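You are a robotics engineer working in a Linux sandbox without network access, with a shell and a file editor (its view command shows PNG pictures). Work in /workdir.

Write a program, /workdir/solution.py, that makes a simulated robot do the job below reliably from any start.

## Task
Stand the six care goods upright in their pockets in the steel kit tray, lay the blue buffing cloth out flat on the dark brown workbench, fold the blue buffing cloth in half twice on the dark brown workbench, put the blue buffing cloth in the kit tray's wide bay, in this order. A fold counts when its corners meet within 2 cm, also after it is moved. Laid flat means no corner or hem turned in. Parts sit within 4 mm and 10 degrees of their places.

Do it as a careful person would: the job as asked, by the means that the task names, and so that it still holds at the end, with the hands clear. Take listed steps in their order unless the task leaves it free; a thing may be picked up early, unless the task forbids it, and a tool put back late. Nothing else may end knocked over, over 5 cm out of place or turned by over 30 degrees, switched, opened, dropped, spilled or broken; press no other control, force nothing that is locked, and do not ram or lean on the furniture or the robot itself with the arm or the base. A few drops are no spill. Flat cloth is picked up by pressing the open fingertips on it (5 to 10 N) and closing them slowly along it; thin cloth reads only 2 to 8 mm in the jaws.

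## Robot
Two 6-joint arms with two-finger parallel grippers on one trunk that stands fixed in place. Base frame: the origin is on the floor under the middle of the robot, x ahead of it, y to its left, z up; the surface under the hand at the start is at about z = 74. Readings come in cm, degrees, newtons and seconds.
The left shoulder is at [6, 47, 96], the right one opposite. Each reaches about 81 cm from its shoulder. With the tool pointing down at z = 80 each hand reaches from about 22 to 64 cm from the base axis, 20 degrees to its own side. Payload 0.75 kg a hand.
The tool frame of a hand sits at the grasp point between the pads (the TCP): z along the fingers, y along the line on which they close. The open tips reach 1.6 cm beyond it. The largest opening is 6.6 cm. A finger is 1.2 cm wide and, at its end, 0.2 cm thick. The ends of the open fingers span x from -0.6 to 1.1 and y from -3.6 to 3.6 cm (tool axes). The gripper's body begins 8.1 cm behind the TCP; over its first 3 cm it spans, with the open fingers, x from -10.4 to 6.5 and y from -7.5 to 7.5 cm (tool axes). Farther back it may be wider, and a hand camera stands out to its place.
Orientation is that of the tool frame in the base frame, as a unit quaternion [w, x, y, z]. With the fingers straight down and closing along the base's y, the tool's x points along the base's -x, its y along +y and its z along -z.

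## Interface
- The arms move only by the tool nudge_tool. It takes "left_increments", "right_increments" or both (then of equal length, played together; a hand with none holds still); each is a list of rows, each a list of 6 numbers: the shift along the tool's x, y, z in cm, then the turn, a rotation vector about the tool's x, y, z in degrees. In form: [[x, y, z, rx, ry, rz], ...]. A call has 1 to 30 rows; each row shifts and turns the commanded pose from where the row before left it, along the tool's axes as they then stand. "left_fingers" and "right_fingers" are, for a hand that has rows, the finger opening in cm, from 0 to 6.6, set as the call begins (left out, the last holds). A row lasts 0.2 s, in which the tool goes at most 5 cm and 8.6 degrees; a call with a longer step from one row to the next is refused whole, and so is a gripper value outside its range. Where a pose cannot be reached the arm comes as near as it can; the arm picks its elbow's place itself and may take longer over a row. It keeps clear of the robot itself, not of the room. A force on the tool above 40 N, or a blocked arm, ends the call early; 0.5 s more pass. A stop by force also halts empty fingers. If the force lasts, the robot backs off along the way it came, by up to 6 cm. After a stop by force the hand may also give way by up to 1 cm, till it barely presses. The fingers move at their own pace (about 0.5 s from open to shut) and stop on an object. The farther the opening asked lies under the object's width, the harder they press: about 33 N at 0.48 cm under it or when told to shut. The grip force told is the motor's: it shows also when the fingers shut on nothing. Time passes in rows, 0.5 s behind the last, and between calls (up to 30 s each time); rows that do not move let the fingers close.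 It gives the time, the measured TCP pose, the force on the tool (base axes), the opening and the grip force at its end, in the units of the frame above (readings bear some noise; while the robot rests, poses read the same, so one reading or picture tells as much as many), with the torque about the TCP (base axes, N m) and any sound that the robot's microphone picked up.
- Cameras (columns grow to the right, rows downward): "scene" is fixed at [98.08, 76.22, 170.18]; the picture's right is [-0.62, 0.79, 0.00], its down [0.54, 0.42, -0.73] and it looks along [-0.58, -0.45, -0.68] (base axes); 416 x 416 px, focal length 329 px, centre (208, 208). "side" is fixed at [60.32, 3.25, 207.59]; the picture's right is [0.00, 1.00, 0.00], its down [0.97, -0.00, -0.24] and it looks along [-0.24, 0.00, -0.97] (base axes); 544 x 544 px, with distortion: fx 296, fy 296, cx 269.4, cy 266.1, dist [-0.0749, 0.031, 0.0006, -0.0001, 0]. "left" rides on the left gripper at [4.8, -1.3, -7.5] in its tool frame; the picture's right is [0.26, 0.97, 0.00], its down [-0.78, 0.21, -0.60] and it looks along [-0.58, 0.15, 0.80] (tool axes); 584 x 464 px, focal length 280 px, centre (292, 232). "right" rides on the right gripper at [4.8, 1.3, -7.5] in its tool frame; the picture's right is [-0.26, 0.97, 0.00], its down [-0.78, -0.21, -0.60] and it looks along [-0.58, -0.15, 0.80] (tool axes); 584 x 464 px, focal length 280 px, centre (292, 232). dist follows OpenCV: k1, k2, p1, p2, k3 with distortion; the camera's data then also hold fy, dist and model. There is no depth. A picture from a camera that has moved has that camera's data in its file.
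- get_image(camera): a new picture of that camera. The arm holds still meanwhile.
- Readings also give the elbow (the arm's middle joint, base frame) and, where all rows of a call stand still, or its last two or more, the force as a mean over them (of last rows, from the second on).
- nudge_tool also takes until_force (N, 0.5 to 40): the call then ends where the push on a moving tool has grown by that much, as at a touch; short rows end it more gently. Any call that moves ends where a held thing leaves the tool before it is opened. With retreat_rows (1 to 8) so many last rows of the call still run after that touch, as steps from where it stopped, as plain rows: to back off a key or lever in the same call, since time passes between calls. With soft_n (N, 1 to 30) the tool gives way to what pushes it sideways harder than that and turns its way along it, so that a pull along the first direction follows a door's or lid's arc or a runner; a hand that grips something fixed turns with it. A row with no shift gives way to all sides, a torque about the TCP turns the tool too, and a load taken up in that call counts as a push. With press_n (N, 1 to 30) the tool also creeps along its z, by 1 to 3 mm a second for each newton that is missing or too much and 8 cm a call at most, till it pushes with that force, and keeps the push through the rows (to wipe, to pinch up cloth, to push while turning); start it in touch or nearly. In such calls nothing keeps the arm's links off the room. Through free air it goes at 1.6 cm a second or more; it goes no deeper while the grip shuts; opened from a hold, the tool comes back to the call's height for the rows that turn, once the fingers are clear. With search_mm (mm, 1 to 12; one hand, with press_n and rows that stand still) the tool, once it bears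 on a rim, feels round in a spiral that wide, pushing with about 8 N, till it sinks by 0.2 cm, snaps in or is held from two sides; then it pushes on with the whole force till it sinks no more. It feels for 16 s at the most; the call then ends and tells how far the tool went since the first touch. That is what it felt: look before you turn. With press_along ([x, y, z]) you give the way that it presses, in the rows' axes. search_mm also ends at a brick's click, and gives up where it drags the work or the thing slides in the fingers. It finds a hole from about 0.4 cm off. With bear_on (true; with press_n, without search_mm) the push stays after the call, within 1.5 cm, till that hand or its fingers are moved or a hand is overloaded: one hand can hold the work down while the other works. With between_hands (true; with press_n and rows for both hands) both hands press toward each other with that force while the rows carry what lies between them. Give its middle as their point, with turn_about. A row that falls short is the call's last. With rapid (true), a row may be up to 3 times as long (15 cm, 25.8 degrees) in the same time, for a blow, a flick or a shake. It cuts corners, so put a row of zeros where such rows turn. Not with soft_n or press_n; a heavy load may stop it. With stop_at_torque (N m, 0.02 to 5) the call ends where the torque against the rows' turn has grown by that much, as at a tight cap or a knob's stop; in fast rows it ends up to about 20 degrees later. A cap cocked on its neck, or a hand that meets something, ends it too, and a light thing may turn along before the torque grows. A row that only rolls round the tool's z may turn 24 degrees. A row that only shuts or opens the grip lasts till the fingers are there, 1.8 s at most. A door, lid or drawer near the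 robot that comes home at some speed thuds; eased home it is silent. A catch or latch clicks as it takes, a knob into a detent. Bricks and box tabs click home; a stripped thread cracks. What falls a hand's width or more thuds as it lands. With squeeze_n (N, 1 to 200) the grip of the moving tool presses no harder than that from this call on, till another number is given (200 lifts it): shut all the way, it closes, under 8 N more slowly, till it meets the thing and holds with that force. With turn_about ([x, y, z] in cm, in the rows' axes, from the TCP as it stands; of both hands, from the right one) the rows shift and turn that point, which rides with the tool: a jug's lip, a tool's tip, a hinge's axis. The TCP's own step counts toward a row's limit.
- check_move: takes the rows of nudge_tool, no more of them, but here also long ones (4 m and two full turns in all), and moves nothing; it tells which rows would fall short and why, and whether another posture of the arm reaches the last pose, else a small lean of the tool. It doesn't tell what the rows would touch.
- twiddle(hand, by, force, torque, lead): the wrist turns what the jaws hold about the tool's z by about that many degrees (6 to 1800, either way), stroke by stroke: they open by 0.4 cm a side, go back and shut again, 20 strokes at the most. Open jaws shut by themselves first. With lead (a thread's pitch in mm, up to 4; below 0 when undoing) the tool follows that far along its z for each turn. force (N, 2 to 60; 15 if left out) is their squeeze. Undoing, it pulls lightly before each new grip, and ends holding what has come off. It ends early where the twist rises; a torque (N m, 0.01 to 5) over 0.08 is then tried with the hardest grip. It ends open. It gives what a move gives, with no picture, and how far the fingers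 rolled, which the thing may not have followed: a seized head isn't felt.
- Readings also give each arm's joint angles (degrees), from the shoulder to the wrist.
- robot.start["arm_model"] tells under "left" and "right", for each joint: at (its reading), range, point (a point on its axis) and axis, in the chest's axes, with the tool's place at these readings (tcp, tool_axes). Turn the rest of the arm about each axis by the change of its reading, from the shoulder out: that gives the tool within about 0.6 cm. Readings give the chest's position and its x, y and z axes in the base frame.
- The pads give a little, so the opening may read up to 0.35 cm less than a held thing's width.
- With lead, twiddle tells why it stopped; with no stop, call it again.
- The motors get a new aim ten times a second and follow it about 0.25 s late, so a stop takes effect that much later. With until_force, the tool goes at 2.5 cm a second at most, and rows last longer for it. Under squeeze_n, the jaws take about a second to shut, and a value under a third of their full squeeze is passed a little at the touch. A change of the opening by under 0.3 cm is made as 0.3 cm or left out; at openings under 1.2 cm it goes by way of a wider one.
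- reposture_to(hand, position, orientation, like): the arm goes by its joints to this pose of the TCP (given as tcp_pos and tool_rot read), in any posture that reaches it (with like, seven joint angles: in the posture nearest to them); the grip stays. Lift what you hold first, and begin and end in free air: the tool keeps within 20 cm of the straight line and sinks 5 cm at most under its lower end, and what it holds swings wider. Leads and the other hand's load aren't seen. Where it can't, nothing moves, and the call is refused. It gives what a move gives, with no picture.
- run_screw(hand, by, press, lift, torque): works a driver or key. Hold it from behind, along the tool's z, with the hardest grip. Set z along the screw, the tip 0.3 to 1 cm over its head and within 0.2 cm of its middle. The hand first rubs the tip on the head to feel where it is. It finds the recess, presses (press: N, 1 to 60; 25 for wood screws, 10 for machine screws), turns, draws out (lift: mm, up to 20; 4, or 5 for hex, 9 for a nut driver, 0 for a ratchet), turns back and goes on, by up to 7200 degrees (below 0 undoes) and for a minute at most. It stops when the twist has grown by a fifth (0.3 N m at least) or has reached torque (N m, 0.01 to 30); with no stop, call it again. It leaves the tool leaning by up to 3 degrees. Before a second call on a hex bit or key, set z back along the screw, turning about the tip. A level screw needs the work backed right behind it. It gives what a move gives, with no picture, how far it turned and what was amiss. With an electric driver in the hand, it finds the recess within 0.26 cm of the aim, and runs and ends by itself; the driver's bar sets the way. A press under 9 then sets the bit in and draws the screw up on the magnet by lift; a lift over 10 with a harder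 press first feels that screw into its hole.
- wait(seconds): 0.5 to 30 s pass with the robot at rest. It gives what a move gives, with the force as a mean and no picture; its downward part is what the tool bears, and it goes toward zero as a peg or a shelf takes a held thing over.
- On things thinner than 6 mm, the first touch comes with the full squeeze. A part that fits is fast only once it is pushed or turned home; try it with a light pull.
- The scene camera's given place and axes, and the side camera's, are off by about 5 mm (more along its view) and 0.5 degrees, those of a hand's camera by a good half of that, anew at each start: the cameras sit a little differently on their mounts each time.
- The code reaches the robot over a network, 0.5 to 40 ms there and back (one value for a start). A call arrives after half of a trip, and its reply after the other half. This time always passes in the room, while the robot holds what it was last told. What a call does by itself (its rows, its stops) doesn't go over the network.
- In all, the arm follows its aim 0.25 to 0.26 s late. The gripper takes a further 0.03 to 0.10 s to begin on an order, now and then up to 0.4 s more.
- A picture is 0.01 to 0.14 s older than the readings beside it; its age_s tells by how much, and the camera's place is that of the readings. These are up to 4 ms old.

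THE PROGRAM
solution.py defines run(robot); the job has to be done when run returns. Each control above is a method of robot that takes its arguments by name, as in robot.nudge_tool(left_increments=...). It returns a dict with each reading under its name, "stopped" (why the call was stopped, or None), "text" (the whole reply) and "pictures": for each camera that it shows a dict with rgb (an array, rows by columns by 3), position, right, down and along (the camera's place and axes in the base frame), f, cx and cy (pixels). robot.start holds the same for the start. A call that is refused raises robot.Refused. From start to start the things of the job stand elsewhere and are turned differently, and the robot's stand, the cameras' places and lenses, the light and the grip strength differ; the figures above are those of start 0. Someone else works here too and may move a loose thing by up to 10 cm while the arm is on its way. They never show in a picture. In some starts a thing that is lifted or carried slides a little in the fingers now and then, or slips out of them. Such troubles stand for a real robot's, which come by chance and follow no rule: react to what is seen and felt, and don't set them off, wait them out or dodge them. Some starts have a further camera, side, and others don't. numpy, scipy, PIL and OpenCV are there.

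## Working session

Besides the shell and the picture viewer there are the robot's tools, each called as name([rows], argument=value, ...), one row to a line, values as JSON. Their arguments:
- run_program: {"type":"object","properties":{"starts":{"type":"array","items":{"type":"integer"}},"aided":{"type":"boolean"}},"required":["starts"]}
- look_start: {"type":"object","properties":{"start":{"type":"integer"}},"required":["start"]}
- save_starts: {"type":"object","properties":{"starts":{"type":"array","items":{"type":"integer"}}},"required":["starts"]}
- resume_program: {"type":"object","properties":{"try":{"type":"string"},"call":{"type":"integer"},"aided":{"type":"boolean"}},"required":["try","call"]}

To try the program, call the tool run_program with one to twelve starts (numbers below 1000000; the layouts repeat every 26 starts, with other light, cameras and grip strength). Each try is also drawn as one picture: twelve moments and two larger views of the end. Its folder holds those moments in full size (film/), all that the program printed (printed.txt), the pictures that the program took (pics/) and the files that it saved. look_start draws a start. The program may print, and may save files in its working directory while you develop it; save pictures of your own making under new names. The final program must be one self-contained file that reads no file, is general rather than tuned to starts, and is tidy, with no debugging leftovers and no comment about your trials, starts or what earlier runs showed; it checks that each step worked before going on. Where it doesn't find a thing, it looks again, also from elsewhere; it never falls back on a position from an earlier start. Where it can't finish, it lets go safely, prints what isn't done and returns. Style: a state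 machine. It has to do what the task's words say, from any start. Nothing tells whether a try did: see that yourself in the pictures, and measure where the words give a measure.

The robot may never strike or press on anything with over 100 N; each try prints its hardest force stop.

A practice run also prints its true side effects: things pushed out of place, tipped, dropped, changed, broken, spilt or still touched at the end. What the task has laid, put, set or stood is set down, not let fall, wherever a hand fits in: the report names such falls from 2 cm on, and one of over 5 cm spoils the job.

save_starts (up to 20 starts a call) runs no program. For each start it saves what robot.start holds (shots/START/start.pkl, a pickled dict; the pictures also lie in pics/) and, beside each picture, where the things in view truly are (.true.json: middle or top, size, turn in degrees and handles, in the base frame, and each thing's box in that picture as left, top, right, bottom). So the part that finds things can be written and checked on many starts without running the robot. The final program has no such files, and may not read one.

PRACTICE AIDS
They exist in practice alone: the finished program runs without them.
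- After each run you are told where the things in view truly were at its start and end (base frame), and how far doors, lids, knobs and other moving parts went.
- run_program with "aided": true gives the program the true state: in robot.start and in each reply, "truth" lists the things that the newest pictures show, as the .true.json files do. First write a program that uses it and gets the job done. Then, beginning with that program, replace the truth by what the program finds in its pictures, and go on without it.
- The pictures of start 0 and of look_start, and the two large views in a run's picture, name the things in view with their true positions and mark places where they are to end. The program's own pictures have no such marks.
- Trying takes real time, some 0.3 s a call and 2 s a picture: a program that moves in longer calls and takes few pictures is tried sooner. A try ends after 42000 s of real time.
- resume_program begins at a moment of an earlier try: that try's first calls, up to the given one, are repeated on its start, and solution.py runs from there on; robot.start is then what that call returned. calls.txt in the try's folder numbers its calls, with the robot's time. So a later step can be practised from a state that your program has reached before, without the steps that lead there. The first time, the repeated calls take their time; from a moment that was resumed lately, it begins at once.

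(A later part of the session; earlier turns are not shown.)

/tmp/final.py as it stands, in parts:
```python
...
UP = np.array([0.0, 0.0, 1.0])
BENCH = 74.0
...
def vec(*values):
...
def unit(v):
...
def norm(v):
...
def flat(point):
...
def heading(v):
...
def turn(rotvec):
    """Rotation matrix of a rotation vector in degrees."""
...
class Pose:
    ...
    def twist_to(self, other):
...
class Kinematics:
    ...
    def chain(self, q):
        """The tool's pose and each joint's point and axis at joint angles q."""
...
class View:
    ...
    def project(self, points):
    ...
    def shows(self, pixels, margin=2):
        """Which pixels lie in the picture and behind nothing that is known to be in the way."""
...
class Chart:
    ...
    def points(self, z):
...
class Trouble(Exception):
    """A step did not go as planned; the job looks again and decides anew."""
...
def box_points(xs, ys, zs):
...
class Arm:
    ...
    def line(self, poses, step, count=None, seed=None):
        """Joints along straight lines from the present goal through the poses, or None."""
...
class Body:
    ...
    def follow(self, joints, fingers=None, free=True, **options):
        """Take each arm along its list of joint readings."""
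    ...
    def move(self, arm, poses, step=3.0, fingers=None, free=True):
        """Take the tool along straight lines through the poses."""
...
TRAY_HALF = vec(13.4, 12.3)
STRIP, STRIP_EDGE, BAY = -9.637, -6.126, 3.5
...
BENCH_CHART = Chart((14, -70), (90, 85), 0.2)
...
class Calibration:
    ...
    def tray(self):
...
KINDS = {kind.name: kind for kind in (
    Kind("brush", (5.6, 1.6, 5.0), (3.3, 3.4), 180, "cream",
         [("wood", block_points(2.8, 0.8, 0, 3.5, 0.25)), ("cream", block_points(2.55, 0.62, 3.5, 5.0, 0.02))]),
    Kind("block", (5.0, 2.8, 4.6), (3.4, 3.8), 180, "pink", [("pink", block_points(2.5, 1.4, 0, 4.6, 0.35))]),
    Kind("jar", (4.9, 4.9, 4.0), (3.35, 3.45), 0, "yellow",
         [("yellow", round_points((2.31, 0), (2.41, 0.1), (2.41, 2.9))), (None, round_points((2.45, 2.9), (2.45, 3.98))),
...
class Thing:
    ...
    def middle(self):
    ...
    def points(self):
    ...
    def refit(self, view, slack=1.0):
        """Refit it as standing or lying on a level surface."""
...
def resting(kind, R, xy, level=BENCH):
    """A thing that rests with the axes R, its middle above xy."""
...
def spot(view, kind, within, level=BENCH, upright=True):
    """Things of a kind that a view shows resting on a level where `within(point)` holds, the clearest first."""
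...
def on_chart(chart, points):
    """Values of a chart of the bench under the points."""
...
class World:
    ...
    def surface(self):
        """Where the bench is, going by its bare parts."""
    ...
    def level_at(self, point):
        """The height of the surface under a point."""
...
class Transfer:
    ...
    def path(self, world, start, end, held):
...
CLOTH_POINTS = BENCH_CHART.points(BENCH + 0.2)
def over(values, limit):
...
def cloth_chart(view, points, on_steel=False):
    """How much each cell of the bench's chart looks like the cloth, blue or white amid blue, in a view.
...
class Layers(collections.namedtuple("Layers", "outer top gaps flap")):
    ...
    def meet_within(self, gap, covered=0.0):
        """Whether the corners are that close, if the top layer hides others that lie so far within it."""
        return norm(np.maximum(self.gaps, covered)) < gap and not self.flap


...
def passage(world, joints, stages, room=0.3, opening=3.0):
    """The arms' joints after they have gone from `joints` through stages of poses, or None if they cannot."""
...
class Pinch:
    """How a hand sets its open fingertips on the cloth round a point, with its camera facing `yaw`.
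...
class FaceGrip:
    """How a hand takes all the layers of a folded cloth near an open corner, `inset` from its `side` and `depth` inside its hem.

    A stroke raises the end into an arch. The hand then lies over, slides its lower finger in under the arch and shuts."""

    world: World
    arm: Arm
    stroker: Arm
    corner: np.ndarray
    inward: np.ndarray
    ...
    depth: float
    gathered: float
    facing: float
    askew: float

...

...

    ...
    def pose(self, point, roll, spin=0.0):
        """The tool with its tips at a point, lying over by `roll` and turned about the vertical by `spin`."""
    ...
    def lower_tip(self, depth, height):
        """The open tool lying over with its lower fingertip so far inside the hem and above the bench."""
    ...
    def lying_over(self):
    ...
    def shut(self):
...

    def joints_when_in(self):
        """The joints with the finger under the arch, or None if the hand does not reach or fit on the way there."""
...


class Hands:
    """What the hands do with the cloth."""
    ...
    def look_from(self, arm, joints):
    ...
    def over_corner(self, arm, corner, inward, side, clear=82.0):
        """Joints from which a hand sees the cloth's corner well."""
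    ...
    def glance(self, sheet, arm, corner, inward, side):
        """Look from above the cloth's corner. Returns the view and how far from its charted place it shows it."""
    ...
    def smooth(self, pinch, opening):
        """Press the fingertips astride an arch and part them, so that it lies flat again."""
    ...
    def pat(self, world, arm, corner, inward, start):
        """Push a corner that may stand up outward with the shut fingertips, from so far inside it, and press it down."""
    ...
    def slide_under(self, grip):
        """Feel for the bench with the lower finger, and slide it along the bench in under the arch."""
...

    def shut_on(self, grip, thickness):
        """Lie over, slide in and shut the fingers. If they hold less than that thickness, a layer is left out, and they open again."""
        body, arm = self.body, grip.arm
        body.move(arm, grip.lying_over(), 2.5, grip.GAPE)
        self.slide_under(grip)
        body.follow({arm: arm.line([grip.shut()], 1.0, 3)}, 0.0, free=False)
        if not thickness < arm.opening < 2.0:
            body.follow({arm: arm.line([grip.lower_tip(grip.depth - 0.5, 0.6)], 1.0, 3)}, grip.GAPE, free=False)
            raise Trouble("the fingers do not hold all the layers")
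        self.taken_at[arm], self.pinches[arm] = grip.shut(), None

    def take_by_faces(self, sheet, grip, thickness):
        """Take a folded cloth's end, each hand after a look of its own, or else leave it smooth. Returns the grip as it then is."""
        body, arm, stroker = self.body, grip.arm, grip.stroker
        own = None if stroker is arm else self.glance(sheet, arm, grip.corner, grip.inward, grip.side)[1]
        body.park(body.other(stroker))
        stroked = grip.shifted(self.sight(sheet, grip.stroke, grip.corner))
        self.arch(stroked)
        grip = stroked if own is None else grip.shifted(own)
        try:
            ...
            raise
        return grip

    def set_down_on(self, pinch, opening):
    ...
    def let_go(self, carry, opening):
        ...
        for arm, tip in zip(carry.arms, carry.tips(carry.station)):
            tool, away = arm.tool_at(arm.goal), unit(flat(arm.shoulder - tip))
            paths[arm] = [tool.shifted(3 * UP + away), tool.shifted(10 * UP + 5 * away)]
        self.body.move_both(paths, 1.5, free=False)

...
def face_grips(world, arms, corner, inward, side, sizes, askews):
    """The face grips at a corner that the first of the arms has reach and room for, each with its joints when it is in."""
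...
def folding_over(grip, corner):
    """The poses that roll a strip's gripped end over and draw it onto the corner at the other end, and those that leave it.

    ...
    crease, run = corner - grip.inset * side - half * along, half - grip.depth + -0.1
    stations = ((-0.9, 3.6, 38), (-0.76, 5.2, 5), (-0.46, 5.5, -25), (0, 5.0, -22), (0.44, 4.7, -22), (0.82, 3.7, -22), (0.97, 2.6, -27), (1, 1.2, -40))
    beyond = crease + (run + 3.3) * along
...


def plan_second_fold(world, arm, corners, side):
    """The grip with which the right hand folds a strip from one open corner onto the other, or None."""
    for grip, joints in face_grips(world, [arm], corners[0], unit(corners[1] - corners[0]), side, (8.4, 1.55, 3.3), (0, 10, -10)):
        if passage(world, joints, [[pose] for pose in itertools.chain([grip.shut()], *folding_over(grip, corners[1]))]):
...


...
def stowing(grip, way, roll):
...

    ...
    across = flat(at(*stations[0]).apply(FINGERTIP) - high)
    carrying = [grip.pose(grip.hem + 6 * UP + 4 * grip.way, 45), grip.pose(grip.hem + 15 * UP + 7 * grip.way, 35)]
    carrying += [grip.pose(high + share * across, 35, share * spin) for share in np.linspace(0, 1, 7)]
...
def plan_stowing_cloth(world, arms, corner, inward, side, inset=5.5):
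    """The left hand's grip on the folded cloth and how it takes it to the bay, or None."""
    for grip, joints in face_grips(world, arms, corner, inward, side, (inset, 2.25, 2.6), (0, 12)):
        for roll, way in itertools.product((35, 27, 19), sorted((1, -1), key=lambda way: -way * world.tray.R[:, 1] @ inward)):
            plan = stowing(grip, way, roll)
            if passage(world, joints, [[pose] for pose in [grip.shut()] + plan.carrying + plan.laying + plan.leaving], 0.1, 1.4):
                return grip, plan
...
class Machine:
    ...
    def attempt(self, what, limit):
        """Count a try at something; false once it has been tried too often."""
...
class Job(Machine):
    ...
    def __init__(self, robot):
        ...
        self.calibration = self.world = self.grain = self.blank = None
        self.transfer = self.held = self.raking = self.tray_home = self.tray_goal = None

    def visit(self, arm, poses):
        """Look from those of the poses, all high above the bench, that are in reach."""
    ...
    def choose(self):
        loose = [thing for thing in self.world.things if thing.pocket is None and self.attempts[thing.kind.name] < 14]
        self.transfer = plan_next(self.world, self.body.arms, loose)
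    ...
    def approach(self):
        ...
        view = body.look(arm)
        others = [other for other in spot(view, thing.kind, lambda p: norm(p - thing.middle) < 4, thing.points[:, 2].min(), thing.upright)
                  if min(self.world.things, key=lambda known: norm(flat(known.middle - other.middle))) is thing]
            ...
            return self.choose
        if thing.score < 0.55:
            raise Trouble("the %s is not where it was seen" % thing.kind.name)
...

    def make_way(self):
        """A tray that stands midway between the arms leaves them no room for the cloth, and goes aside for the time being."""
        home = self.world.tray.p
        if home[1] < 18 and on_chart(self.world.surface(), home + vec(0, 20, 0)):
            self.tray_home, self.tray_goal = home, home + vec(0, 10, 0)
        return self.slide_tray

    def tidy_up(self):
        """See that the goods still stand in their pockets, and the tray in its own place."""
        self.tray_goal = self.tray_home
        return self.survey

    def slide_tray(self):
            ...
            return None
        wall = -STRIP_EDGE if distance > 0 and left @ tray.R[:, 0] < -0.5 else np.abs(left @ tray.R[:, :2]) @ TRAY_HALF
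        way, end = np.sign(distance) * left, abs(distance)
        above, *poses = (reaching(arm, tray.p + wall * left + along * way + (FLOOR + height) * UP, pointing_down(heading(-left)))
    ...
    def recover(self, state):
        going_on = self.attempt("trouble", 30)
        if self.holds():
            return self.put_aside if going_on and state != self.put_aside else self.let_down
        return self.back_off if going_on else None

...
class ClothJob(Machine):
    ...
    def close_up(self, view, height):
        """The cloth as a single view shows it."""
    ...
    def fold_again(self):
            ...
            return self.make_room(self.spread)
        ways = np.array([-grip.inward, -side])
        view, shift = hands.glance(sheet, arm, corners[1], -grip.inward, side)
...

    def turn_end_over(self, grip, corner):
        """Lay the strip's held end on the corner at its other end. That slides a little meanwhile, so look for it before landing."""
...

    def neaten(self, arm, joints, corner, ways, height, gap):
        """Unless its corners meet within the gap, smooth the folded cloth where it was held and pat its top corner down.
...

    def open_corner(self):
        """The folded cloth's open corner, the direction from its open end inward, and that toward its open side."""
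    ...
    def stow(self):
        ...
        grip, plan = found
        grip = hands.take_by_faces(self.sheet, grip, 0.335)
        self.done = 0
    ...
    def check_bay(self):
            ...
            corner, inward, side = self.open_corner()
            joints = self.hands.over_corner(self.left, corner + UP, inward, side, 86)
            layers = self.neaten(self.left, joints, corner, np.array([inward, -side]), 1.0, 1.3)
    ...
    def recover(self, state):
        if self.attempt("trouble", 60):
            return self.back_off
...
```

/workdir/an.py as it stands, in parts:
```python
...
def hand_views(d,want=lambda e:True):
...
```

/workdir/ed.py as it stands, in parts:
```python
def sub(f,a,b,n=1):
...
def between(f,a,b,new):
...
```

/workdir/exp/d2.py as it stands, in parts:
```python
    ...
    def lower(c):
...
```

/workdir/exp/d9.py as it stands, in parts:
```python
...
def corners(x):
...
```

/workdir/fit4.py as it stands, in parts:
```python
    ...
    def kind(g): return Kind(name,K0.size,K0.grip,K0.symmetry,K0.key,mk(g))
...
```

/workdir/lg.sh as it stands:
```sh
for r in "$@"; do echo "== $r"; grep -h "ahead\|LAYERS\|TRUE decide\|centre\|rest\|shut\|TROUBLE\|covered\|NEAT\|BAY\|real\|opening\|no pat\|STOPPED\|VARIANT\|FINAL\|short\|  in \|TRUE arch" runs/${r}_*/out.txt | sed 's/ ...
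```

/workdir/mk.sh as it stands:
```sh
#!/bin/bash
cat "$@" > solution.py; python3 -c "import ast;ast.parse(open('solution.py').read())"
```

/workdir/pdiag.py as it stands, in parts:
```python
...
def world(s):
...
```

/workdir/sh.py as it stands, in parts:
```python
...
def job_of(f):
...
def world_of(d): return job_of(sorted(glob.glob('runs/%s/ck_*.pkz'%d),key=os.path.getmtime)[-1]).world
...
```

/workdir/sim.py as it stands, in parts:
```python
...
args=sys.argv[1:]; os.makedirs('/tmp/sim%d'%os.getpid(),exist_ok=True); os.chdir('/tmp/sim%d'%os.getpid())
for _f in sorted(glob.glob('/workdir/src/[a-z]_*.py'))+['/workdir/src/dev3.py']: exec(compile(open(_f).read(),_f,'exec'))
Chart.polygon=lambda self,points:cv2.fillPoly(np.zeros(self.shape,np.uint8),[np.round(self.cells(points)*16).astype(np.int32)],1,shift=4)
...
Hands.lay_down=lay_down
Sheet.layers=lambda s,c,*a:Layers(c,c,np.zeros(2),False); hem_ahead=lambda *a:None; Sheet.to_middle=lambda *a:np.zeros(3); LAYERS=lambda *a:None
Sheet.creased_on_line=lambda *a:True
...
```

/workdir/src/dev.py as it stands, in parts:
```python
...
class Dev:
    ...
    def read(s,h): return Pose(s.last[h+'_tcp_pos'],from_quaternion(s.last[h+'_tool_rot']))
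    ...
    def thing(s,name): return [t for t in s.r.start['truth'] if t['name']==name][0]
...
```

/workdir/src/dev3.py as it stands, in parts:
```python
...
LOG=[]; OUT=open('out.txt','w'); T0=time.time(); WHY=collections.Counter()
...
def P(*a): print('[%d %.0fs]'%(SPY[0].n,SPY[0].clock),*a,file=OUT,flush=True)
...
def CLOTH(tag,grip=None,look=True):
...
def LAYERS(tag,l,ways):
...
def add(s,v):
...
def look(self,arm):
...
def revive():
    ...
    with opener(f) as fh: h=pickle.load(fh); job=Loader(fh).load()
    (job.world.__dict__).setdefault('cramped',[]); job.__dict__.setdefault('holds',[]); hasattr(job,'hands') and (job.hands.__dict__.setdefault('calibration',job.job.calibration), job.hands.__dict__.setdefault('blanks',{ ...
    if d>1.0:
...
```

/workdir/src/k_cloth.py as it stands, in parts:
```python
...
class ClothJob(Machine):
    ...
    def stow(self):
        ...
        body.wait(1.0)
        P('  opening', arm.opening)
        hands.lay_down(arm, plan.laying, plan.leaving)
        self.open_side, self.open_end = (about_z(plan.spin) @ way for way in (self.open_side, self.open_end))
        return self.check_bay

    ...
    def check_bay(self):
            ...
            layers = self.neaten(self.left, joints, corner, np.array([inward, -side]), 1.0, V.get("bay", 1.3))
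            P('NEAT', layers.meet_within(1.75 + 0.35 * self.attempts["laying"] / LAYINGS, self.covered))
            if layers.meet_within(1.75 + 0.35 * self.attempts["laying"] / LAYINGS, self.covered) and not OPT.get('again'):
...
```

```bash
cd /workdir && grep -B3 -A1 "TROUBLE" runs/202_start43/out.txt | cut -c1-330 | grep -v "KEPT\|^--" | head -48; sed -n '/^class Arm:/,/^class Body/p' src/c_arm.py
```

```text
[151 218s]   at grasp 0.99 1.00 [-0.18 -0.13 -0.02 -0.06 -0.13  0.17] tool miss [-0.14 -0.1  -0.12  0.02  0.06  0.41]
[153 220s]   gripped 2.1 33.3 [-0.07 -0.11 -0.06 -0.   -0.17  0.16]
[155 221s]   held 0.99 0.98 [ 0.03 -0.1  -0.14  0.64 -1.26 -0.09] 2.1
[158 229s] TROUBLE seat LAB drop
[163 235s]   tray share 0.96 1 227 [0. 0. 0.] [ 0.08  0.1  -0.09  0.39 -0.45  0.62]
[473 648s]   span 29.9 lag 1.10
[476 655s]   iron [True, True]
[481 662s] EXTRA nudge_tool {'right hand out of reach, approached as far as the arm can': "row 9 (row 9: the arm would meet the robot's body; short by 1.3 cm and 0.0 degrees)"}
[483 664s] TROUBLE spread right hand out of reach, approached as far as the arm can
[495 681s] TRUE decide open 0.54 top 77.5 [[31.0, -28.8, 0.1], [39.0, -33.9, 0.1], [26.1, -12.3, 0.3], [25.4, 5.5, 0.7]] gaps [ 9.5 17.2 17.8 25.2 34.8 41.7] level 41.7
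[621 905s]   span 30.0 lag 1.61
[624 913s]   iron [True, True]
[629 920s] EXTRA nudge_tool {'right hand out of reach, approached as far as the arm can': "row 9 (row 9: the arm would meet the robot's body; short by 1.2 cm and 0.0 degrees)"}
[631 921s] TROUBLE spread right hand out of reach, approached as far as the arm can
[640 936s] TRUE decide open 0.93 top 77.1 [[21.2, -31.0, 0.3], [50.5, -33.1, 0.1], [50.2, 4.3, 1.1], [27.6, 5.1, 0.1]] gaps [22.6 29.4 36.7 37.4 44.5 45.7] level 45.7
[696 1033s]   span 31.0 lag 0.93
[699 1040s]   iron [True, True]
[704 1047s] EXTRA nudge_tool {'right hand out of reach, approached as far as the arm can': "row 9 (row 9: the arm would meet the robot's body; short by 1.3 cm and 0.0 degrees)"}
[706 1049s] TROUBLE spread right hand out of reach, approached as far as the arm can
[718 1067s] TRUE decide open 0.98 top 76.3 [[50.9, -34.1, 0.1], [21.6, -31.2, 0.3], [25.0, 6.4, 0.7], [51.9, 3.5, 2.3]] gaps [27.1 29.4 37.7 37.8 46.1 48.1] level 48.1
[839 1282s]   span 30.2 lag 1.61
[842 1290s]   iron [True, True]
[847 1297s] EXTRA nudge_tool {'right hand out of reach, approached as far as the arm can': "row 9 (row 9: the arm would meet the robot's body; short by 1.0 cm and 0.0 degrees)"}
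[849 1299s] TROUBLE spread right hand out of reach, approached as far as the arm can
[859 1314s] TRUE decide open 0.96 top 76.1 [[21.8, -31.1, 0.5], [51.2, -31.8, 0.1], [54.0, 5.4, 0.1], [26.4, 6.2, 0.1]] gaps [27.6 29.4 37.3 37.6 45.4 48.7] level 48.7
[1004 1552s]   aside [ 0.23 -0.56] 0.06
[1005 1554s]   pinched right 0.24 [-0.14  0.02]
[1007 1560s]   offset [ 1.64 -1.98] misfit 4.4 cloth 43
[1007 1560s] TROUBLE spread the left hand does not reach the cloth
[1007 1560s]   why {'room right bin': 14}
[1070 1679s]   corner right -1 missing 0.59
[1073 1683s]   pat right [-0.1  0.  -0.2] -0.3
[1074 1684s] EXTRA nudge_tool {'right hand out of reach, approached as far as the arm can': "row 7 (row 7: the arm would meet the robot's body; short by 0.3 cm and 0.0 degrees)"}
[1075 1685s] TROUBLE groom right hand out of reach, approached as far as the arm can
[1075 1685s]   why {'room right plate': 2}
[1104 1728s] TRUE groomed open 0.98 top 75.6 [[53.5, -35.6, 0.1], [24.8, -29.4, 0.2], [33.4, 9.1, 0.1], [59.2, 2.3, 1.6]] gaps [26.7 29.4 38.4 39.4 46.8 49. ] level 49.0
[1104 1728s]   why {'room right plate': 2}
[1104 1728s] TROUBLE cramped [ 43.57 -13.89  74.  ]
[1124 1755s]   span 31.6 lag 1.19
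[1127 1763s]   iron [True, True]
[1132 1770s] EXTRA nudge_tool {'right hand out of reach, approached as far as the arm can': "row 9 (row 9: the arm would meet the robot's body; short by 1.1 cm and 0.0 degrees)"}
[1134 1772s] TROUBLE spread right hand out of reach, approached as far as the arm can
[1146 1789s] TRUE decide open 0.99 top 75.6 [[51.3, -34.7, 0.1], [22.9, -31.3, 0.9], [26.3, 7.6, 0.1], [53.2, 3.0, 1.6]] gaps [27.3 28.6 37.8 39.1 45.8 49.1] level 49.1
[1202 1885s]   span 31.6 lag 0.98
[1205 1893s]   iron [True, True]
[1210 1900s] EXTRA nudge_tool {'right hand out of reach, approached as far as the arm can': "row 8 (row 8: the arm would meet the robot's body; short by 0.4 cm and 0.0 degrees)"}
[1212 1901s] TROUBLE spread right hand out of reach, approached as far as the arm can
[1224 1921s] TRUE decide open 0.99 top 75.2 [[21.2, -31.7, 0.6], [50.3, -33.2, 0.2], [53.0, 5.5, 0.5], [25.8, 6.1, 0.1]] gaps [27.2 29.1 38.1 38.8 46.3 48.9] level 48.9
class Arm:
    """One arm: where it is read, where it truly is, and what to command to bring it somewhere.

    `errors` are the calibrated faults of the chain from the base to the camera: six joint offsets,
    the last link's shift and turn, and the base's shift and tilt."""

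    ERROR_SPREAD = vec(1.2, 0.8, 0.5, 3, 3, 3, 0.3, 0.3, 0.4, 0.35, 0.35, 0.35, 0.9, 0.9, 0.4, 0.7, 0.7)
    JOINT_MARGIN = vec(5, 0.7, 5, 5, 5, 5)
    JOINT_PLAY = vec(0.08, 0.08, 0.08, 0.2, 0.25, 0.3)

    def __init__(self, side, start):
        self.side = side
        self.sign = 1 if side == "left" else -1
        chest = Pose(start["chest position"], Rotation.from_matrix(np.array(start["chest axes"]).T).as_matrix())
        self.model = Kinematics(start["arm_model"][side], chest)
        self.shoulder = self.model.shoulder
        self.note(start)
        self.given_mount = self.read.inverse() @ View(start["pictures"][side]).pose
        self.mount = self.given_mount
        self.errors = np.zeros(len(self.ERROR_SPREAD))
        self.command, self.aim, self.goal = self.read, self.q.copy(), self.q.copy()
        self.drift = np.zeros(6)
        self.give = np.column_stack([(0, 0.16, 0.19, 0.5, 0.5, 0), (0.24, 0.55, 0.45, 0.17, 0.15, 0.23)])
        self.give_doubt = [np.diag(vec(sag, 0.15) ** 2) for sag in (0.01, 0.04, 0.04, 0.3, 0.3, 0.01)]

    def note(self, reply):
        self.read = Pose(reply[self.side + "_tcp_pos"], from_quaternion(reply[self.side + "_tool_rot"]))
        joints = np.array(reply[self.side + "_joint angles"])[self.model.used]
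        finer = self.model.inverse(self.read, joints)
        self.q = finer if finer is not None and np.abs(finer - joints).max() < 0.5 else joints
        self.force = np.array(reply[self.side + "_wrist_force"], float)
        self.opening = reply[self.side + "_opening"]
        self.grip = reply[self.side + "_gripper_force"]

    # true poses

    def base_fault(self, errors):
        tilt = turn([errors[15], errors[16], 0.0])
        return Pose(errors[12:15] + self.shoulder - tilt @ self.shoulder, tilt)

    def camera_at(self, q, errors=None):
        """The camera's true pose at joint readings q, and its twist for a unit of each error."""
        errors = self.errors if errors is None else errors
        tool, points, axes = self.model.chain(q + errors[:6])
        camera = tool @ self.given_mount.moved(errors[6:12])
        spin = lambda axes, about: np.vstack([np.radians(np.cross(axes, camera.p - about)).T, axes.T])
        slide = lambda axes: np.vstack([axes.T, np.zeros((3, 3))])
        slope = np.hstack([spin(axes, points), slide(tool.R.T), spin(tool.R.T, camera.p),
                           slide(np.eye(3)), spin(np.eye(3)[:2], self.shoulder)])
        return self.base_fault(errors) @ camera, slope

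    def last_link(self):
        return self.given_mount.moved(self.errors[6:12]) @ self.mount.inverse()

    def tool_at(self, q):
        return self.base_fault(self.errors) @ self.model.forward(q + self.errors[:6]) @ self.last_link()

    @property
    def tool(self):
        return self.tool_at(self.q)

    def joints_for(self, pose, seed=None):
        """Joint readings at which the tool truly stands at `pose`, or None if that is out of easy reach."""
        plain = self.base_fault(self.errors).inverse() @ pose @ self.last_link().inverse()
        q = self.model.solve(plain, (self.goal if seed is None else seed) + self.errors[:6])
        if q is None:
            return None
        q = q - self.errors[:6]
        low, high = self.model.limits.T + np.outer((1, -1), self.JOINT_MARGIN)
        easy = (q > low).all() and (q < high).all() and q[2] > 18 and q[4] > 8 and abs(q[3]) < 110 + 1.5 * np.clip(q[4] - 15, 0, 17)
        return q if easy else None

    def viewpoints(self, point, distances, clear=85.0):
        """Joints at which the camera looks at a point from behind the fingers, the nearest and steepest first."""
        outward = heading(point - self.shoulder)
        for distance, yaw, lean in itertools.product(distances, (0, -50, 50, -100, 100), (0, 12, 24, -15)):
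            R = pointing_down(outward + yaw, lean)
            tool = Pose(point - R @ self.mount.apply(distance * unit((0, -0.28, 1))), R)
            q = self.joints_for(tool, np.zeros(6))
            if q is not None and tool.apply(GRIPPER)[:, 2].min() > clear and tool.p[0] > 22:
                yield q

    # sag and friction

    def loads(self, q):
        """Rough gravity torque on each joint."""
        tool, points, axes = self.model.chain(q)
        masses = ((0.8, (points[1] + points[2]) / 2, 1), (0.6, (points[2] + points[4]) / 2, 2),
                  (0.9, points[4] + (tool.p - points[4]) * 0.42 - tool.R[:, 0], 5))
        torque = np.zeros(6)
        for mass, centre, last in masses:
            lever = np.cross(centre - points[:last + 1], UP)
            torque[:last + 1] -= 0.0981 * mass * (lever * axes[:last + 1]).sum(1)
        return torque

    def aim_for(self, q, drift):
        """Joint command that brings the joints to q, when they last moved the way of `drift` (-1 to 1)."""
        return q - self.give[:, 0] * self.loads(q) + self.give[:, 1] * drift

    def learn_give(self, moved):
        """Refine sag and friction from where the joints came to rest in free air."""
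        loads = self.loads(self.q)
        for i in np.flatnonzero(moved & (np.abs(self.drift) > 0.95)):
            feature = vec(loads[i], -self.drift[i])
            doubt = self.give_doubt[i]
            gain = doubt @ feature / (feature @ doubt @ feature + 0.25 ** 2)
            self.give[i] += gain * np.clip(self.q[i] - self.aim[i] - self.give[i] @ feature, -0.8, 0.8)
            self.give_doubt[i] = doubt - np.outer(gain, feature @ doubt)

    def row_to(self, aim):
        """The row that takes the command to the joint aim, or as far toward it as a row can go."""
        twist = self.command.twist_to(self.model.forward(aim))
        aim = self.aim + (aim - self.aim) / max(1, norm(twist[:3]) / 4.8, norm(twist[3:]) / 8.2)
        pose = self.model.forward(aim)
        step = self.command.inverse() @ pose
        self.command, self.aim = pose, aim
        return [float(v) for v in (*step.p, *turn_of(step.R))]

    def rows_along(self, joints):
        rows = []
        for q in joints:
            self.drift = np.clip(self.drift + (q - self.goal) / 0.15, -1, 1)
            self.goal = q
            rows.append(self.row_to(self.aim_for(q, self.drift)))
        return rows

    def line(self, poses, step, count=None, seed=None):
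        """Joints along straight lines from the present goal through the poses, or None."""
        q = self.goal if seed is None else seed
        here, joints = self.tool_at(q), []
        for pose in poses:
            pieces = count or self.pieces(here, pose, step)
            for share in np.arange(1, pieces + 1) / pieces:
                q, before = self.joints_for(here.toward(pose, share), q), q
                if q is None or np.abs(q - before).max() > 40:
                    return None
                joints.append(q)
            here = pose
        return joints

    @staticmethod
    def pieces(here, there, step):
        twist = here.twist_to(there)
        return max(1, int(np.ceil(max(norm(twist[:3]) / step, norm(twist[3:]) / min(7.0, 3.5 * step)))))

    def sweep(self, q, seed=None):
        """Joints along a straight line in joint space, in steps that a row allows."""
        start = self.goal if seed is None else seed
        probes = [self.model.forward(start + (q - start) * share) for share in np.linspace(0, 1, 7)]
        count = 6 * max(norm(a.twist_to(b)[:3]) / 3.8 for a, b in zip(probes, probes[1:]))
        count = int(np.ceil(max(count, 6 * max(norm(a.twist_to(b)[3:]) / 7 for a, b in zip(probes, probes[1:])), 1)))
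        return [start + (q - start) * share for share in np.arange(1, count + 1) / count]


class Body:
```

```bash
cd /workdir && grep "block\|close look" runs/202_start73/out.txt | tail -22 | cut -c1-150; cat > t1.py <<'E'
exec(open('sh.py').read())
for d in ('202_start73','202_start43','202_start71','202_start75','182_start96'):
    s=open('runs/%s/out.txt'%d).read()
    for m in re.finditer(r'PLAN block.*?\[ *([\d.]+) +([\d.-]+) +([\d.]+) *\] ->.*\n\[(\d+) ',s):
        p=vec(*map(float,m.groups()[:3])); n=int(m[4]); vs=hand_views(d,lambda e:e['n']==n)[1]
        if not vs: continue
        v=vs[0]; w=world_of(d); lv=w.level_at(p) if d=='202_start73' else BENCH; k=KINDS['block']
        up=p[2]-lv>2; t=spot(v,k,lambda q:norm(q-p)<5,lv,up)[0]
        tw=resting(k,t.pose.R@turn((0,90,0)),t.middle[:2],lv).refit(v)
        print(d,n,up,'%.3f %.2f | %.3f %.2f'%(t.score,t.sharpness,tw.score,tw.sharpness),[(x['centre'][2],x['tilt']) for x in v.e['truth'] if 'block' in x['name']])
w=job_of(sorted(glob.glob('runs/202_start43/ck_*.pkz'),key=os.path.getmtime)[0]).world
print(w.tray.p,BENCH_CHART.points(0)[w.surface()].max(0),BENCH_CHART.points(0)[w.surface()].min(0))
E
python3 t1.py
```

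```text
[30 70s] block None 0.94 [72.91 27.69 76.31] 100 True
[44 111s]   close look 0.97 [-0.24  0.05  0.02 -0.07  0.03  0.36] [0.97]
[77 146s]   close look 0.97 [-0.12 -0.08  0.03 -0.07  0.06 -3.04] [0.97]
[107 180s]   close look 0.90 [ -0.23  -0.05   0.06  -0.05   0.11 -22.36] [0.9]
[136 213s]   close look 0.95 [ 0.13  0.11 -0.   -0.02  0.03  2.42] [0.95]
[156 233s]   close look 0.90 [-0.23  0.08 -0.03 -0.02  0.07  0.61] [0.9]
[186 266s]   close look 0.93 [ 0.11  0.05  0.01 -0.    0.01  1.61] [0.93]
[205 285s]   close look 0.86 [ 0.11 -0.04  0.03 -0.01 -0.02  1.13] [0.86]
[233 313s] PLAN block left lean 40 askew 0 width 5.0 pocket None [72.91 27.69 76.31] -> [58. 41. 74.] cost 4.0
[235 316s]   close look 0.96 [-0.23 -0.02  0.04  0.02  0.01  0.66] [0.96]
[252 334s] PLAN block left lean 0 askew 0 width 5.0 pocket 1 [58.33 40.88 76.3 ] -> [43.16 55.76 74.4 ] cost 6.0
[254 336s]   close look 0.96 [ 0.03 -0.03  0.05 -0.04  0.07 -0.27] [0.96]
[279 367s] block None 0.83 [38.85 49.73 76.7 ] 103 True
[279 367s] PLAN block left lean 0 askew 0 width 2.8 pocket None [38.85 49.73 76.7 ] -> [58. 47. 74.] cost 0.4
[281 372s]   close look 0.71 [ -0.45  -0.2    0.    -0.     0.   -13.65] [0.76]
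[281 372s] PLAN block left lean 0 askew 0 width 5.0 pocket 1 [39.3  49.84 76.7 ] -> [43.13 56.2  74.4 ] cost 7.3
[283 374s]   close look 0.74 [-0.07 -0.04  0.   -0.    0.    0.54] [0.76]
[301 390s] TROUBLE set_down the block has swung round in the fingers
[311 400s] PLAN block left lean 0 askew 0 width 5.0 pocket 1 [58.3  54.93 76.3 ] -> [43.05 56.32 74.4 ] cost 6.5
[313 403s]   close look 0.92 [-0.27  0.33 -0.03 -0.01  0.02  1.7 ] [0.92]
[714 1098s] block 1 0.0 [43.04 56.01 76.7 ] -91 True
202_start73 235 True 0.961 1.00 | 0.902 0.64 [(76.3, 0)]
202_start73 254 True 0.958 1.00 | 0.925 0.99 [(76.3, 0)]
202_start73 281 True 0.757 0.56 | 0.750 0.56 [(75.8, 90)]
202_start73 283 True 0.763 0.59 | 0.774 0.65 [(75.8, 90)]
202_start73 313 True 0.923 0.75 | 0.958 1.00 [(76.5, 90)]
202_start43 83 True 0.949 1.00 | 0.947 0.92 [(76.3, 0)]
202_start43 115 True 0.926 0.65 | 0.915 0.85 [(76.7, 0)]
202_start71 42 True 0.962 1.00 | 0.938 1.00 [(76.3, 0)]
202_start75 77 True 0.957 1.00 | 0.938 1.00 [(76.3, 0)]
182_start96 188 True 0.962 1.00 | 0.943 0.76 [(76.3, 0)]
182_start96 209 True 0.973 1.00 | 0.928 0.93 [(76.3, 0)]
[37.88 14.16  0.  ] [86.  74.4  0. ] [ 14.  -46.4   0. ]
```

```bash
cd /workdir && cat > t1.py <<'E'
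exec(open('sh.py').read())
T={(55,-35.5):(4,6,7,10,11,13,14,16,17,22,25),(60,-30.5):(0,1,2,20),(60,-20.5):(9,),(60,-10.5):(3,8,12,15,18,19,21,23),(65,-10.5):(5,),(50,-40.5):(24,)}
seen=set()
for d in sorted(glob.glob('runs/*_start*'))[::-1]:
    n=int(d.split('start')[1]); fs=sorted(glob.glob(d+'/ck_*.pk?'),key=lambda f:int(re.findall(r'ck_(\d+)',f)[0]))
    if not fs or n in seen or 'REVIVED' in open(d+'/out.txt',errors='ignore').read(300): continue
    seen.add(n)
    try: w=job_of(fs[0]).world
    except Exception as e: continue
    pts=BENCH_CHART.points(0); ys=np.arange(w.tray.p[1],80,0.5)
    share=np.array([on_chart(w.bare,box_points(np.arange(26,70,0.5),(y,),(0,))).mean() for y in ys])
    print(n,n%26,'true',[k[1]+79 for k,v in T.items() if n%26 in v][0],'est %.1f'%ys[(share<0.2).argmax()],end=' | ')
E
python3 t1.py
```

```text
75 23 true 68.5 est 68.7 | 73 21 true 68.5 est 68.6 | 71 19 true 68.5 est 69.4 | 43 17 true 43.5 est 45.2 | 116 12 true 68.5 est 53.8 | 113 9 true 58.5 est 58.9 | 109 5 true 68.5 est 52.7 | 107 3 true 68.5 est 62.1 | 96 18 true 68.5 est 68.6 | 92 14 true 43.5 est 43.0 | 89 11 true 43.5 est 45.1 | 102 24 true 38.5 est 38.6 | 70 18 true 68.5 est 69.0 | 64 12 true 68.5 est 53.8 | 60 8 true 68.5 est 68.3 | 55 3 true 68.5 est 61.5 | 39 13 true 43.5 est 44.0 | 32 6 true 43.5 est 43.2 | 30 4 true 43.5 est 28.3 | 28 2 true 48.5 est 26.3 | 49 23 true 68.5 est 50.6 | 46 20 true 48.5 est 47.9 | 44 18 true 68.5 est 68.5 | 38 12 true 68.5 est 53.8 | 47 21 true 68.5 est 68.6 | 45 19 true 68.5 est 69.6 | 34 8 true 68.5 est 68.3 | 29 3 true 68.5 est 61.1 | 8 8 true 68.5 est 68.8 | 21 21 true 68.5 est 69.0 | 19 19 true 68.5 est 69.5 | 15 15 true 68.5 est 51.3 | 9 9 true 58.5 est 42.8 | 3 3 true 68.5 est 61.6 | 20 20 true 48.5 est 47.9 | 12 12 true 68.5 est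 53.8 | 50 24 true 38.5 est 38.8 | 27 1 true 48.5 est 48.4 | 16 16 true 43.5 est 45.9 | 6 6 true 43.5 est 43.2 | 5 5 true 68.5 est 53.0 | 4 4 true 43.5 est 29.0 | 24 24 true 38.5 est 38.4 | 2 2 true 48.5 est 49.3 | 14 14 true 43.5 est 42.3 | 13 13 true 43.5 est 43.6 | 10 10 true 43.5 est 44.4 | 1 1 true 48.5 est 48.6 | 
```

```bash
cd /workdir && cat > t.py <<'E'
from ed import *
# tray
between('j','    def make_way','    def tidy_up','''    def make_way(self):
        """A tray that stands between the arms leaves them little room for the cloth; it goes aside, as far as the bench allows."""
        tray = self.world.tray
        rows = np.arange(tray.p[1], 80, 0.5)
        bare = [on_chart(self.world.bare, box_points(np.arange(26, 70, 0.5), (y,), (0,))).mean() > 0.2 for y in rows]
        distance = min(29, rows[np.argmin(bare)] - 15.5) - tray.p[1]
        pockets_on_left = tray.R[1, 0] < -0.5
        if distance > 3 and not pockets_on_left:
            self.tray_home, self.tray_goal = tray.p, tray.p + vec(0, distance, 0)
        return self.slide_tray

''')
sub('j','''        wall = -STRIP_EDGE if distance > 0 and left @ tray.R[:, 0] < -0.5 else np.abs(left @ tray.R[:, :2]) @ TRAY_HALF
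''','''        wall = np.abs(left @ tray.R[:, :2]) @ TRAY_HALF
''')
# postures after a fall
between('j','        others = [other for other in spot(view, thing.kind','        if thing.score < 0.55','''        postures = (True, False) if thing.kind in self.troubled else (thing.upright,)
        others = [other for upright in postures
                  for other in spot(view, thing.kind, lambda p: norm(p - thing.middle) < 4, thing.points[:, 2].min(), upright)
                  if min(self.world.things, key=lambda known: norm(flat(known.middle - other.middle))) is thing]
        thing.refit(view)
        P('  close look %.2f' % thing.score, before.twist_to(thing.pose), [(round(o.score, 2), round(o.sharpness, 2), o.upright) for o in others])
        best = max([thing] + others, key=lambda one: one.score + 0.1 * one.sharpness + 0.04 * (one is thing))
        if best is not thing and best.score > 0.7:
            thing.pose = best.pose
            return self.choose
''')
sub('j',"self.tray_home = self.tray_goal = None\n","self.tray_home = self.tray_goal = None\n        self.troubled = set()\n")
sub('j','''        going_on = self.attempt("trouble", 30)
''','''        going_on = self.attempt("trouble", 30)
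        if self.transfer and state != self.approach:
            self.troubled.add(self.transfer.thing.kind)
''')
sub('j',"self.attempts[thing.kind.name] < 14","self.attempts[thing.kind.name] < 20")
# let go
sub('h',"unit(flat(arm.shoulder - tip))\n","unit(flat(arm.shoulder - tip)) * vec(np.clip((tip[0] - 28) / 8, 0, 1), 1, 1)\n")
# raising check
sub('h',"    gathered: float\n","    gathered: float\n    raised: tuple\n")
sub('h',"slides its lower finger in under the arch and shuts.\"\"\"","slides its lower finger in under the arch and shuts.\n    It is `raised` through stations: how far inside the hem, how high, and how far lying over.\"\"\"")
sub('h','''    def joints_when_in(self):''','''    def raising(self):
        return [self.pose(self.hem + inside * self.way + height * UP, roll) for inside, height, roll in self.raised]

    def left_behind(self, view):
        """Whether a view shows a layer still lying where the raised end lay."""
        steps = box_points(np.arange(0.4, 2.9, 0.3), np.arange(-1, self.inset - 1, 0.4), (0,))[:, :2]
        points = self.hem + 0.2 * UP + steps @ np.array([self.inward, self.side])
        cloth = on_chart(cloth_chart(view, CLOTH_POINTS), points)[view.shows(view.project(points))]
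        P('  behind %.2f shown %.2f' % (cloth.sum() / max(len(cloth), 1), len(cloth) / len(points))); LOG[-1].update(tag='raised', zone=points)
        return cloth.sum() > 0.3 * len(cloth) + 3

    def joints_when_in(self):''')
between('h','    def shut_on(','    def take_by_faces','''    def shut_on(self, grip, thickness):
        """Lie over, slide in, shut the fingers and raise the end. It is let go again if it is thinner than that or a layer stays behind."""
        body, arm = self.body, grip.arm
        body.move(arm, grip.lying_over(), 2.5, grip.GAPE)
        self.slide_under(grip)
        body.follow({arm: arm.line([grip.shut()], 1.0, 3)}, 0.0, free=False)
        CLOTH('shut %.2f' % arm.opening, grip)
        if thickness < arm.opening < 2.0:
            body.move(arm, grip.raising(), 2.0, free=False)
            if not grip.left_behind(body.look(arm)):
                CLOTH('raised %.2f' % arm.opening, grip, False)
                self.taken_at[arm], self.pinches[arm] = grip.shut(), None
                return
            CLOTH('raised %.2f' % arm.opening, grip, False)
            body.move(arm, grip.raising()[-2::-1] + [grip.shut()], 1.5, free=False)
        body.follow({arm: arm.line([grip.lower_tip(grip.depth - 0.5, 0.6)], 1.0, 3)}, grip.GAPE, free=False)
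        raise Trouble("the fingers do not hold all the layers")

''')
sub('i',"stations = ((-0.9, 3.6, 38), (-0.76, 5.2, 5), (-0.46","stations = ((-0.46")
sub('i',"roll a strip's gripped end over","roll a strip's raised end over")
between('i',"    for grip, joints in face_grips(world, [arm]","            return grip\n",'''    sizes = (8.4, 1.55, 3.3, ((3.4, 3.6, 38), (5.9, 5.2, 5)))
    for grip, joints in face_grips(world, [arm], corners[0], unit(corners[1] - corners[0]), side, sizes, (0, 10, -10)):
        if passage(world, joints, [[pose] for pose in itertools.chain([grip.shut()], grip.raising(), *folding_over(grip, corners[1]))]):
''')
sub('i',"carrying = [grip.pose(grip.hem + 6 * UP + 4 * grip.way, 45), grip.pose(","carrying = [grip.pose(")
sub('i',"(inset, 2.25, 2.6), (0, 12))","(inset, 2.25, 2.6, ((4.5, 6.0, 45),)), (0, 12))")
sub('i','''            if passage(world, joints, [[pose] for pose in [grip.shut()] + plan.carrying + plan.laying + plan.leaving], 0.1, 1.4):''','''            poses = [grip.shut()] + grip.raising() + plan.carrying + plan.laying + plan.leaving
            if passage(world, joints, [[pose] for pose in poses], 0.1, 1.4):''')
sub('h',"self.pose(self.hem + inside * self.way + height * UP, roll) for","self.pose(self.hem + inside * self.inward + height * UP, roll) for")
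# second fold, neaten, stow
between('k',"        ways = np.array([-grip.inward, -side])","    def turn_end_over",'''        ends = []
        for corner, left in zip(corners[::-1], (1, -1)):
            ways = np.array([-left * grip.inward, -side])
            view, shift = hands.glance(sheet, arm, corner, ways[0], side)
            layers = self.neaten(arm, view, corner + shift, ways, self.white ^ (left < 0, False), 0.35, smooth=False)
            if not layers.meet_within(1.8):
                self.done = 0
                return self.spread
            ends.append((layers, corner + shift, ways, view.q))
        (lower, corner, ways, joints), (turned, *_) = ends
        grip = hands.take_by_faces(sheet, grip, 0.175)
        self.done, self.open_end, self.white = 0, grip.inward, ~self.white
        self.turn_end_over(grip, corner)
        self.expected = self.expected[(self.expected - frame.p) @ grip.inward > -2]
        upper = self.neaten(arm, hands.look_from(arm, joints), lower.outer, ways, self.white, 0.6)
        self.covered = np.maximum(over(ways @ (lower.top - upper.top), (0.3, 0.0)), over(turned.gaps, (1.0, 0.3)))
        P('FOLD2 covered', self.covered, 'gaps', upper.gaps)
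        if upper.meet_within(2.5, self.covered) and norm(self.covered) < 1.8:
            self.done = 3
        return self.inspect

''')
between('k','    def neaten(','    def open_corner','''    def neaten(self, arm, view, corner, ways, white, height, smooth=True):
        """Pat down the open corner that a view shows lying so high, after smoothing the hem where it was held. Returns its layers then."""
        layers = self.close_up(view, height).layers(corner, ways, white)
        LOG[-1].update(tag='after' if smooth else 'before', white=white, ways=ways, at=corner, height=height); LAYERS('laid' if smooth else 'before', layers, ways)
        if norm(layers.gaps) > 3.5:
            return layers
        pinches = (Pinch(self.world, arm, layers.top + (1.5, 5.5) @ ways, heading(ways[0]) + facing) for facing in (0, 180))
        pinch = smooth and next((pinch for pinch in pinches if pinch.joints is not None), None)
        if pinch:
            self.hands.smooth(pinch, 3.8)
        self.hands.pat(self.world, arm, layers.top + (height - 0.2) * UP, unit(ways.sum(0)), 4.5 if layers.flap else 2.9)
        layers = self.close_up(self.hands.look_from(arm, view.q), height).layers(corner, ways, white)
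        LOG[-1].update(tag='after' if smooth else 'before', white=white, ways=ways, at=corner, height=height); LAYERS('patted' if smooth else 'before', layers, ways)
        return layers

''')
sub('g',"norm(np.maximum(self.gaps, covered)) < gap","norm(over(self.gaps, 0) + covered) < gap")
sub('k',"self.sheet, grip, 0.335)","self.sheet, grip, 0.355)")
sub('k','''        P('  opening', arm.opening)
''','''        P('  opening', arm.opening)
        if arm.opening < 0.325:
            raise Trouble("a layer has left the fingers")
''')
between('k',"            joints = self.hands.over_corner(self.left","            P('NEAT'",'''            view = self.hands.look_from(self.left, self.hands.over_corner(self.left, corner + UP, inward, side, 86))
            layers = self.neaten(self.left, view, corner, np.array([inward, -side]), self.white, 1.0)
''')
sub('k','self.attempt("trouble", 60)','self.attempt("trouble", 100)')
sub('lg.sh','ahead\\|','behind\\|raised\\|ahead\\|')
sub('src/dev3.py',"(job.world.__dict__).setdefault('cramped',[]);","(job.world.__dict__).setdefault('cramped',[]); [getattr(job,'job',job).__dict__.setdefault(*kv) for kv in dict(tray_home=None,tray_goal=None,troubled=set()).items()];")
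sub('sim.py',"hem_ahead=lambda","FaceGrip.left_behind=lambda *a:False; hem_ahead=lambda")
E
python3 t.py
cat > exp/misslab.py <<'E'


_tbf=Hands.take_by_faces; MISSED=set()
def tbf(s,sheet,grip,th):
    if grip.arm.side not in MISSED:
        MISSED.add(grip.arm.side); grip=dataclasses.replace(grip,gathered=4.8 if grip.arm.side=='right' else 4.2); th=0.05
    return _tbf(s,sheet,grip,th)
Hands.take_by_faces=tbf
E
echo 'goods=0,gate=0,again=0,real=1,once=1' > opts.txt; ./mk.sh src/[a-k]_*.py src/dev3.py exp/misslab.py;  python3 strip.py /tmp/final.py; (D=15 W=1 timeout 280 python3 -u sim.py 17 9| cut -c1-160 | grep -v "why\| plan")
```

```text
3644 lines; longest 158 ; over 140: 16
== layout 17 tray [36.3 28.6] 91 table [ 55.  -35.5]
PULL [ 27.83 -12.63] right 61
FOLD1 [(array([40.,  9.]), -90, 0.0), (array([ 40. , -25.8]), 90, 0.0)] lay [ 41.5 -28. ] 6 1 cost 6.2
FOLD2 covered [0. 0.] gaps [0. 0.]
STOW [32.15 -9.39] 90 0 left 26.0 chi 0.9999999999999999
BAY beyond [-2.2  -2.66]
END 4 {'laying': 5, ('first fold', 5): 1, ('second fold', 5): 1, ('stow', 5): 1} calls 260 sim 477 cpu 14
== layout 9 tray [37.7 45.6] -90 table [ 60.  -20.5]
PULL [30.65  4.2 ] left -134
FOLD1 [(array([46., 27.]), -90, 0.0), (array([46. , -7.8]), 90, 1.0)] lay [ 37.  -26.5] 0 1 cost 10.1
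FOLD2 covered [0. 0.] gaps [0. 0.]
STOW [29.6 -7. ] 90 0 left 17.0 chi 1.0
BAY beyond [-2.33 -2.6 ]
END 4 {'laying': 5, ('first fold', 5): 1, ('second fold', 5): 1, ('stow', 5): 1} calls 262 sim 480 cpu 14
```

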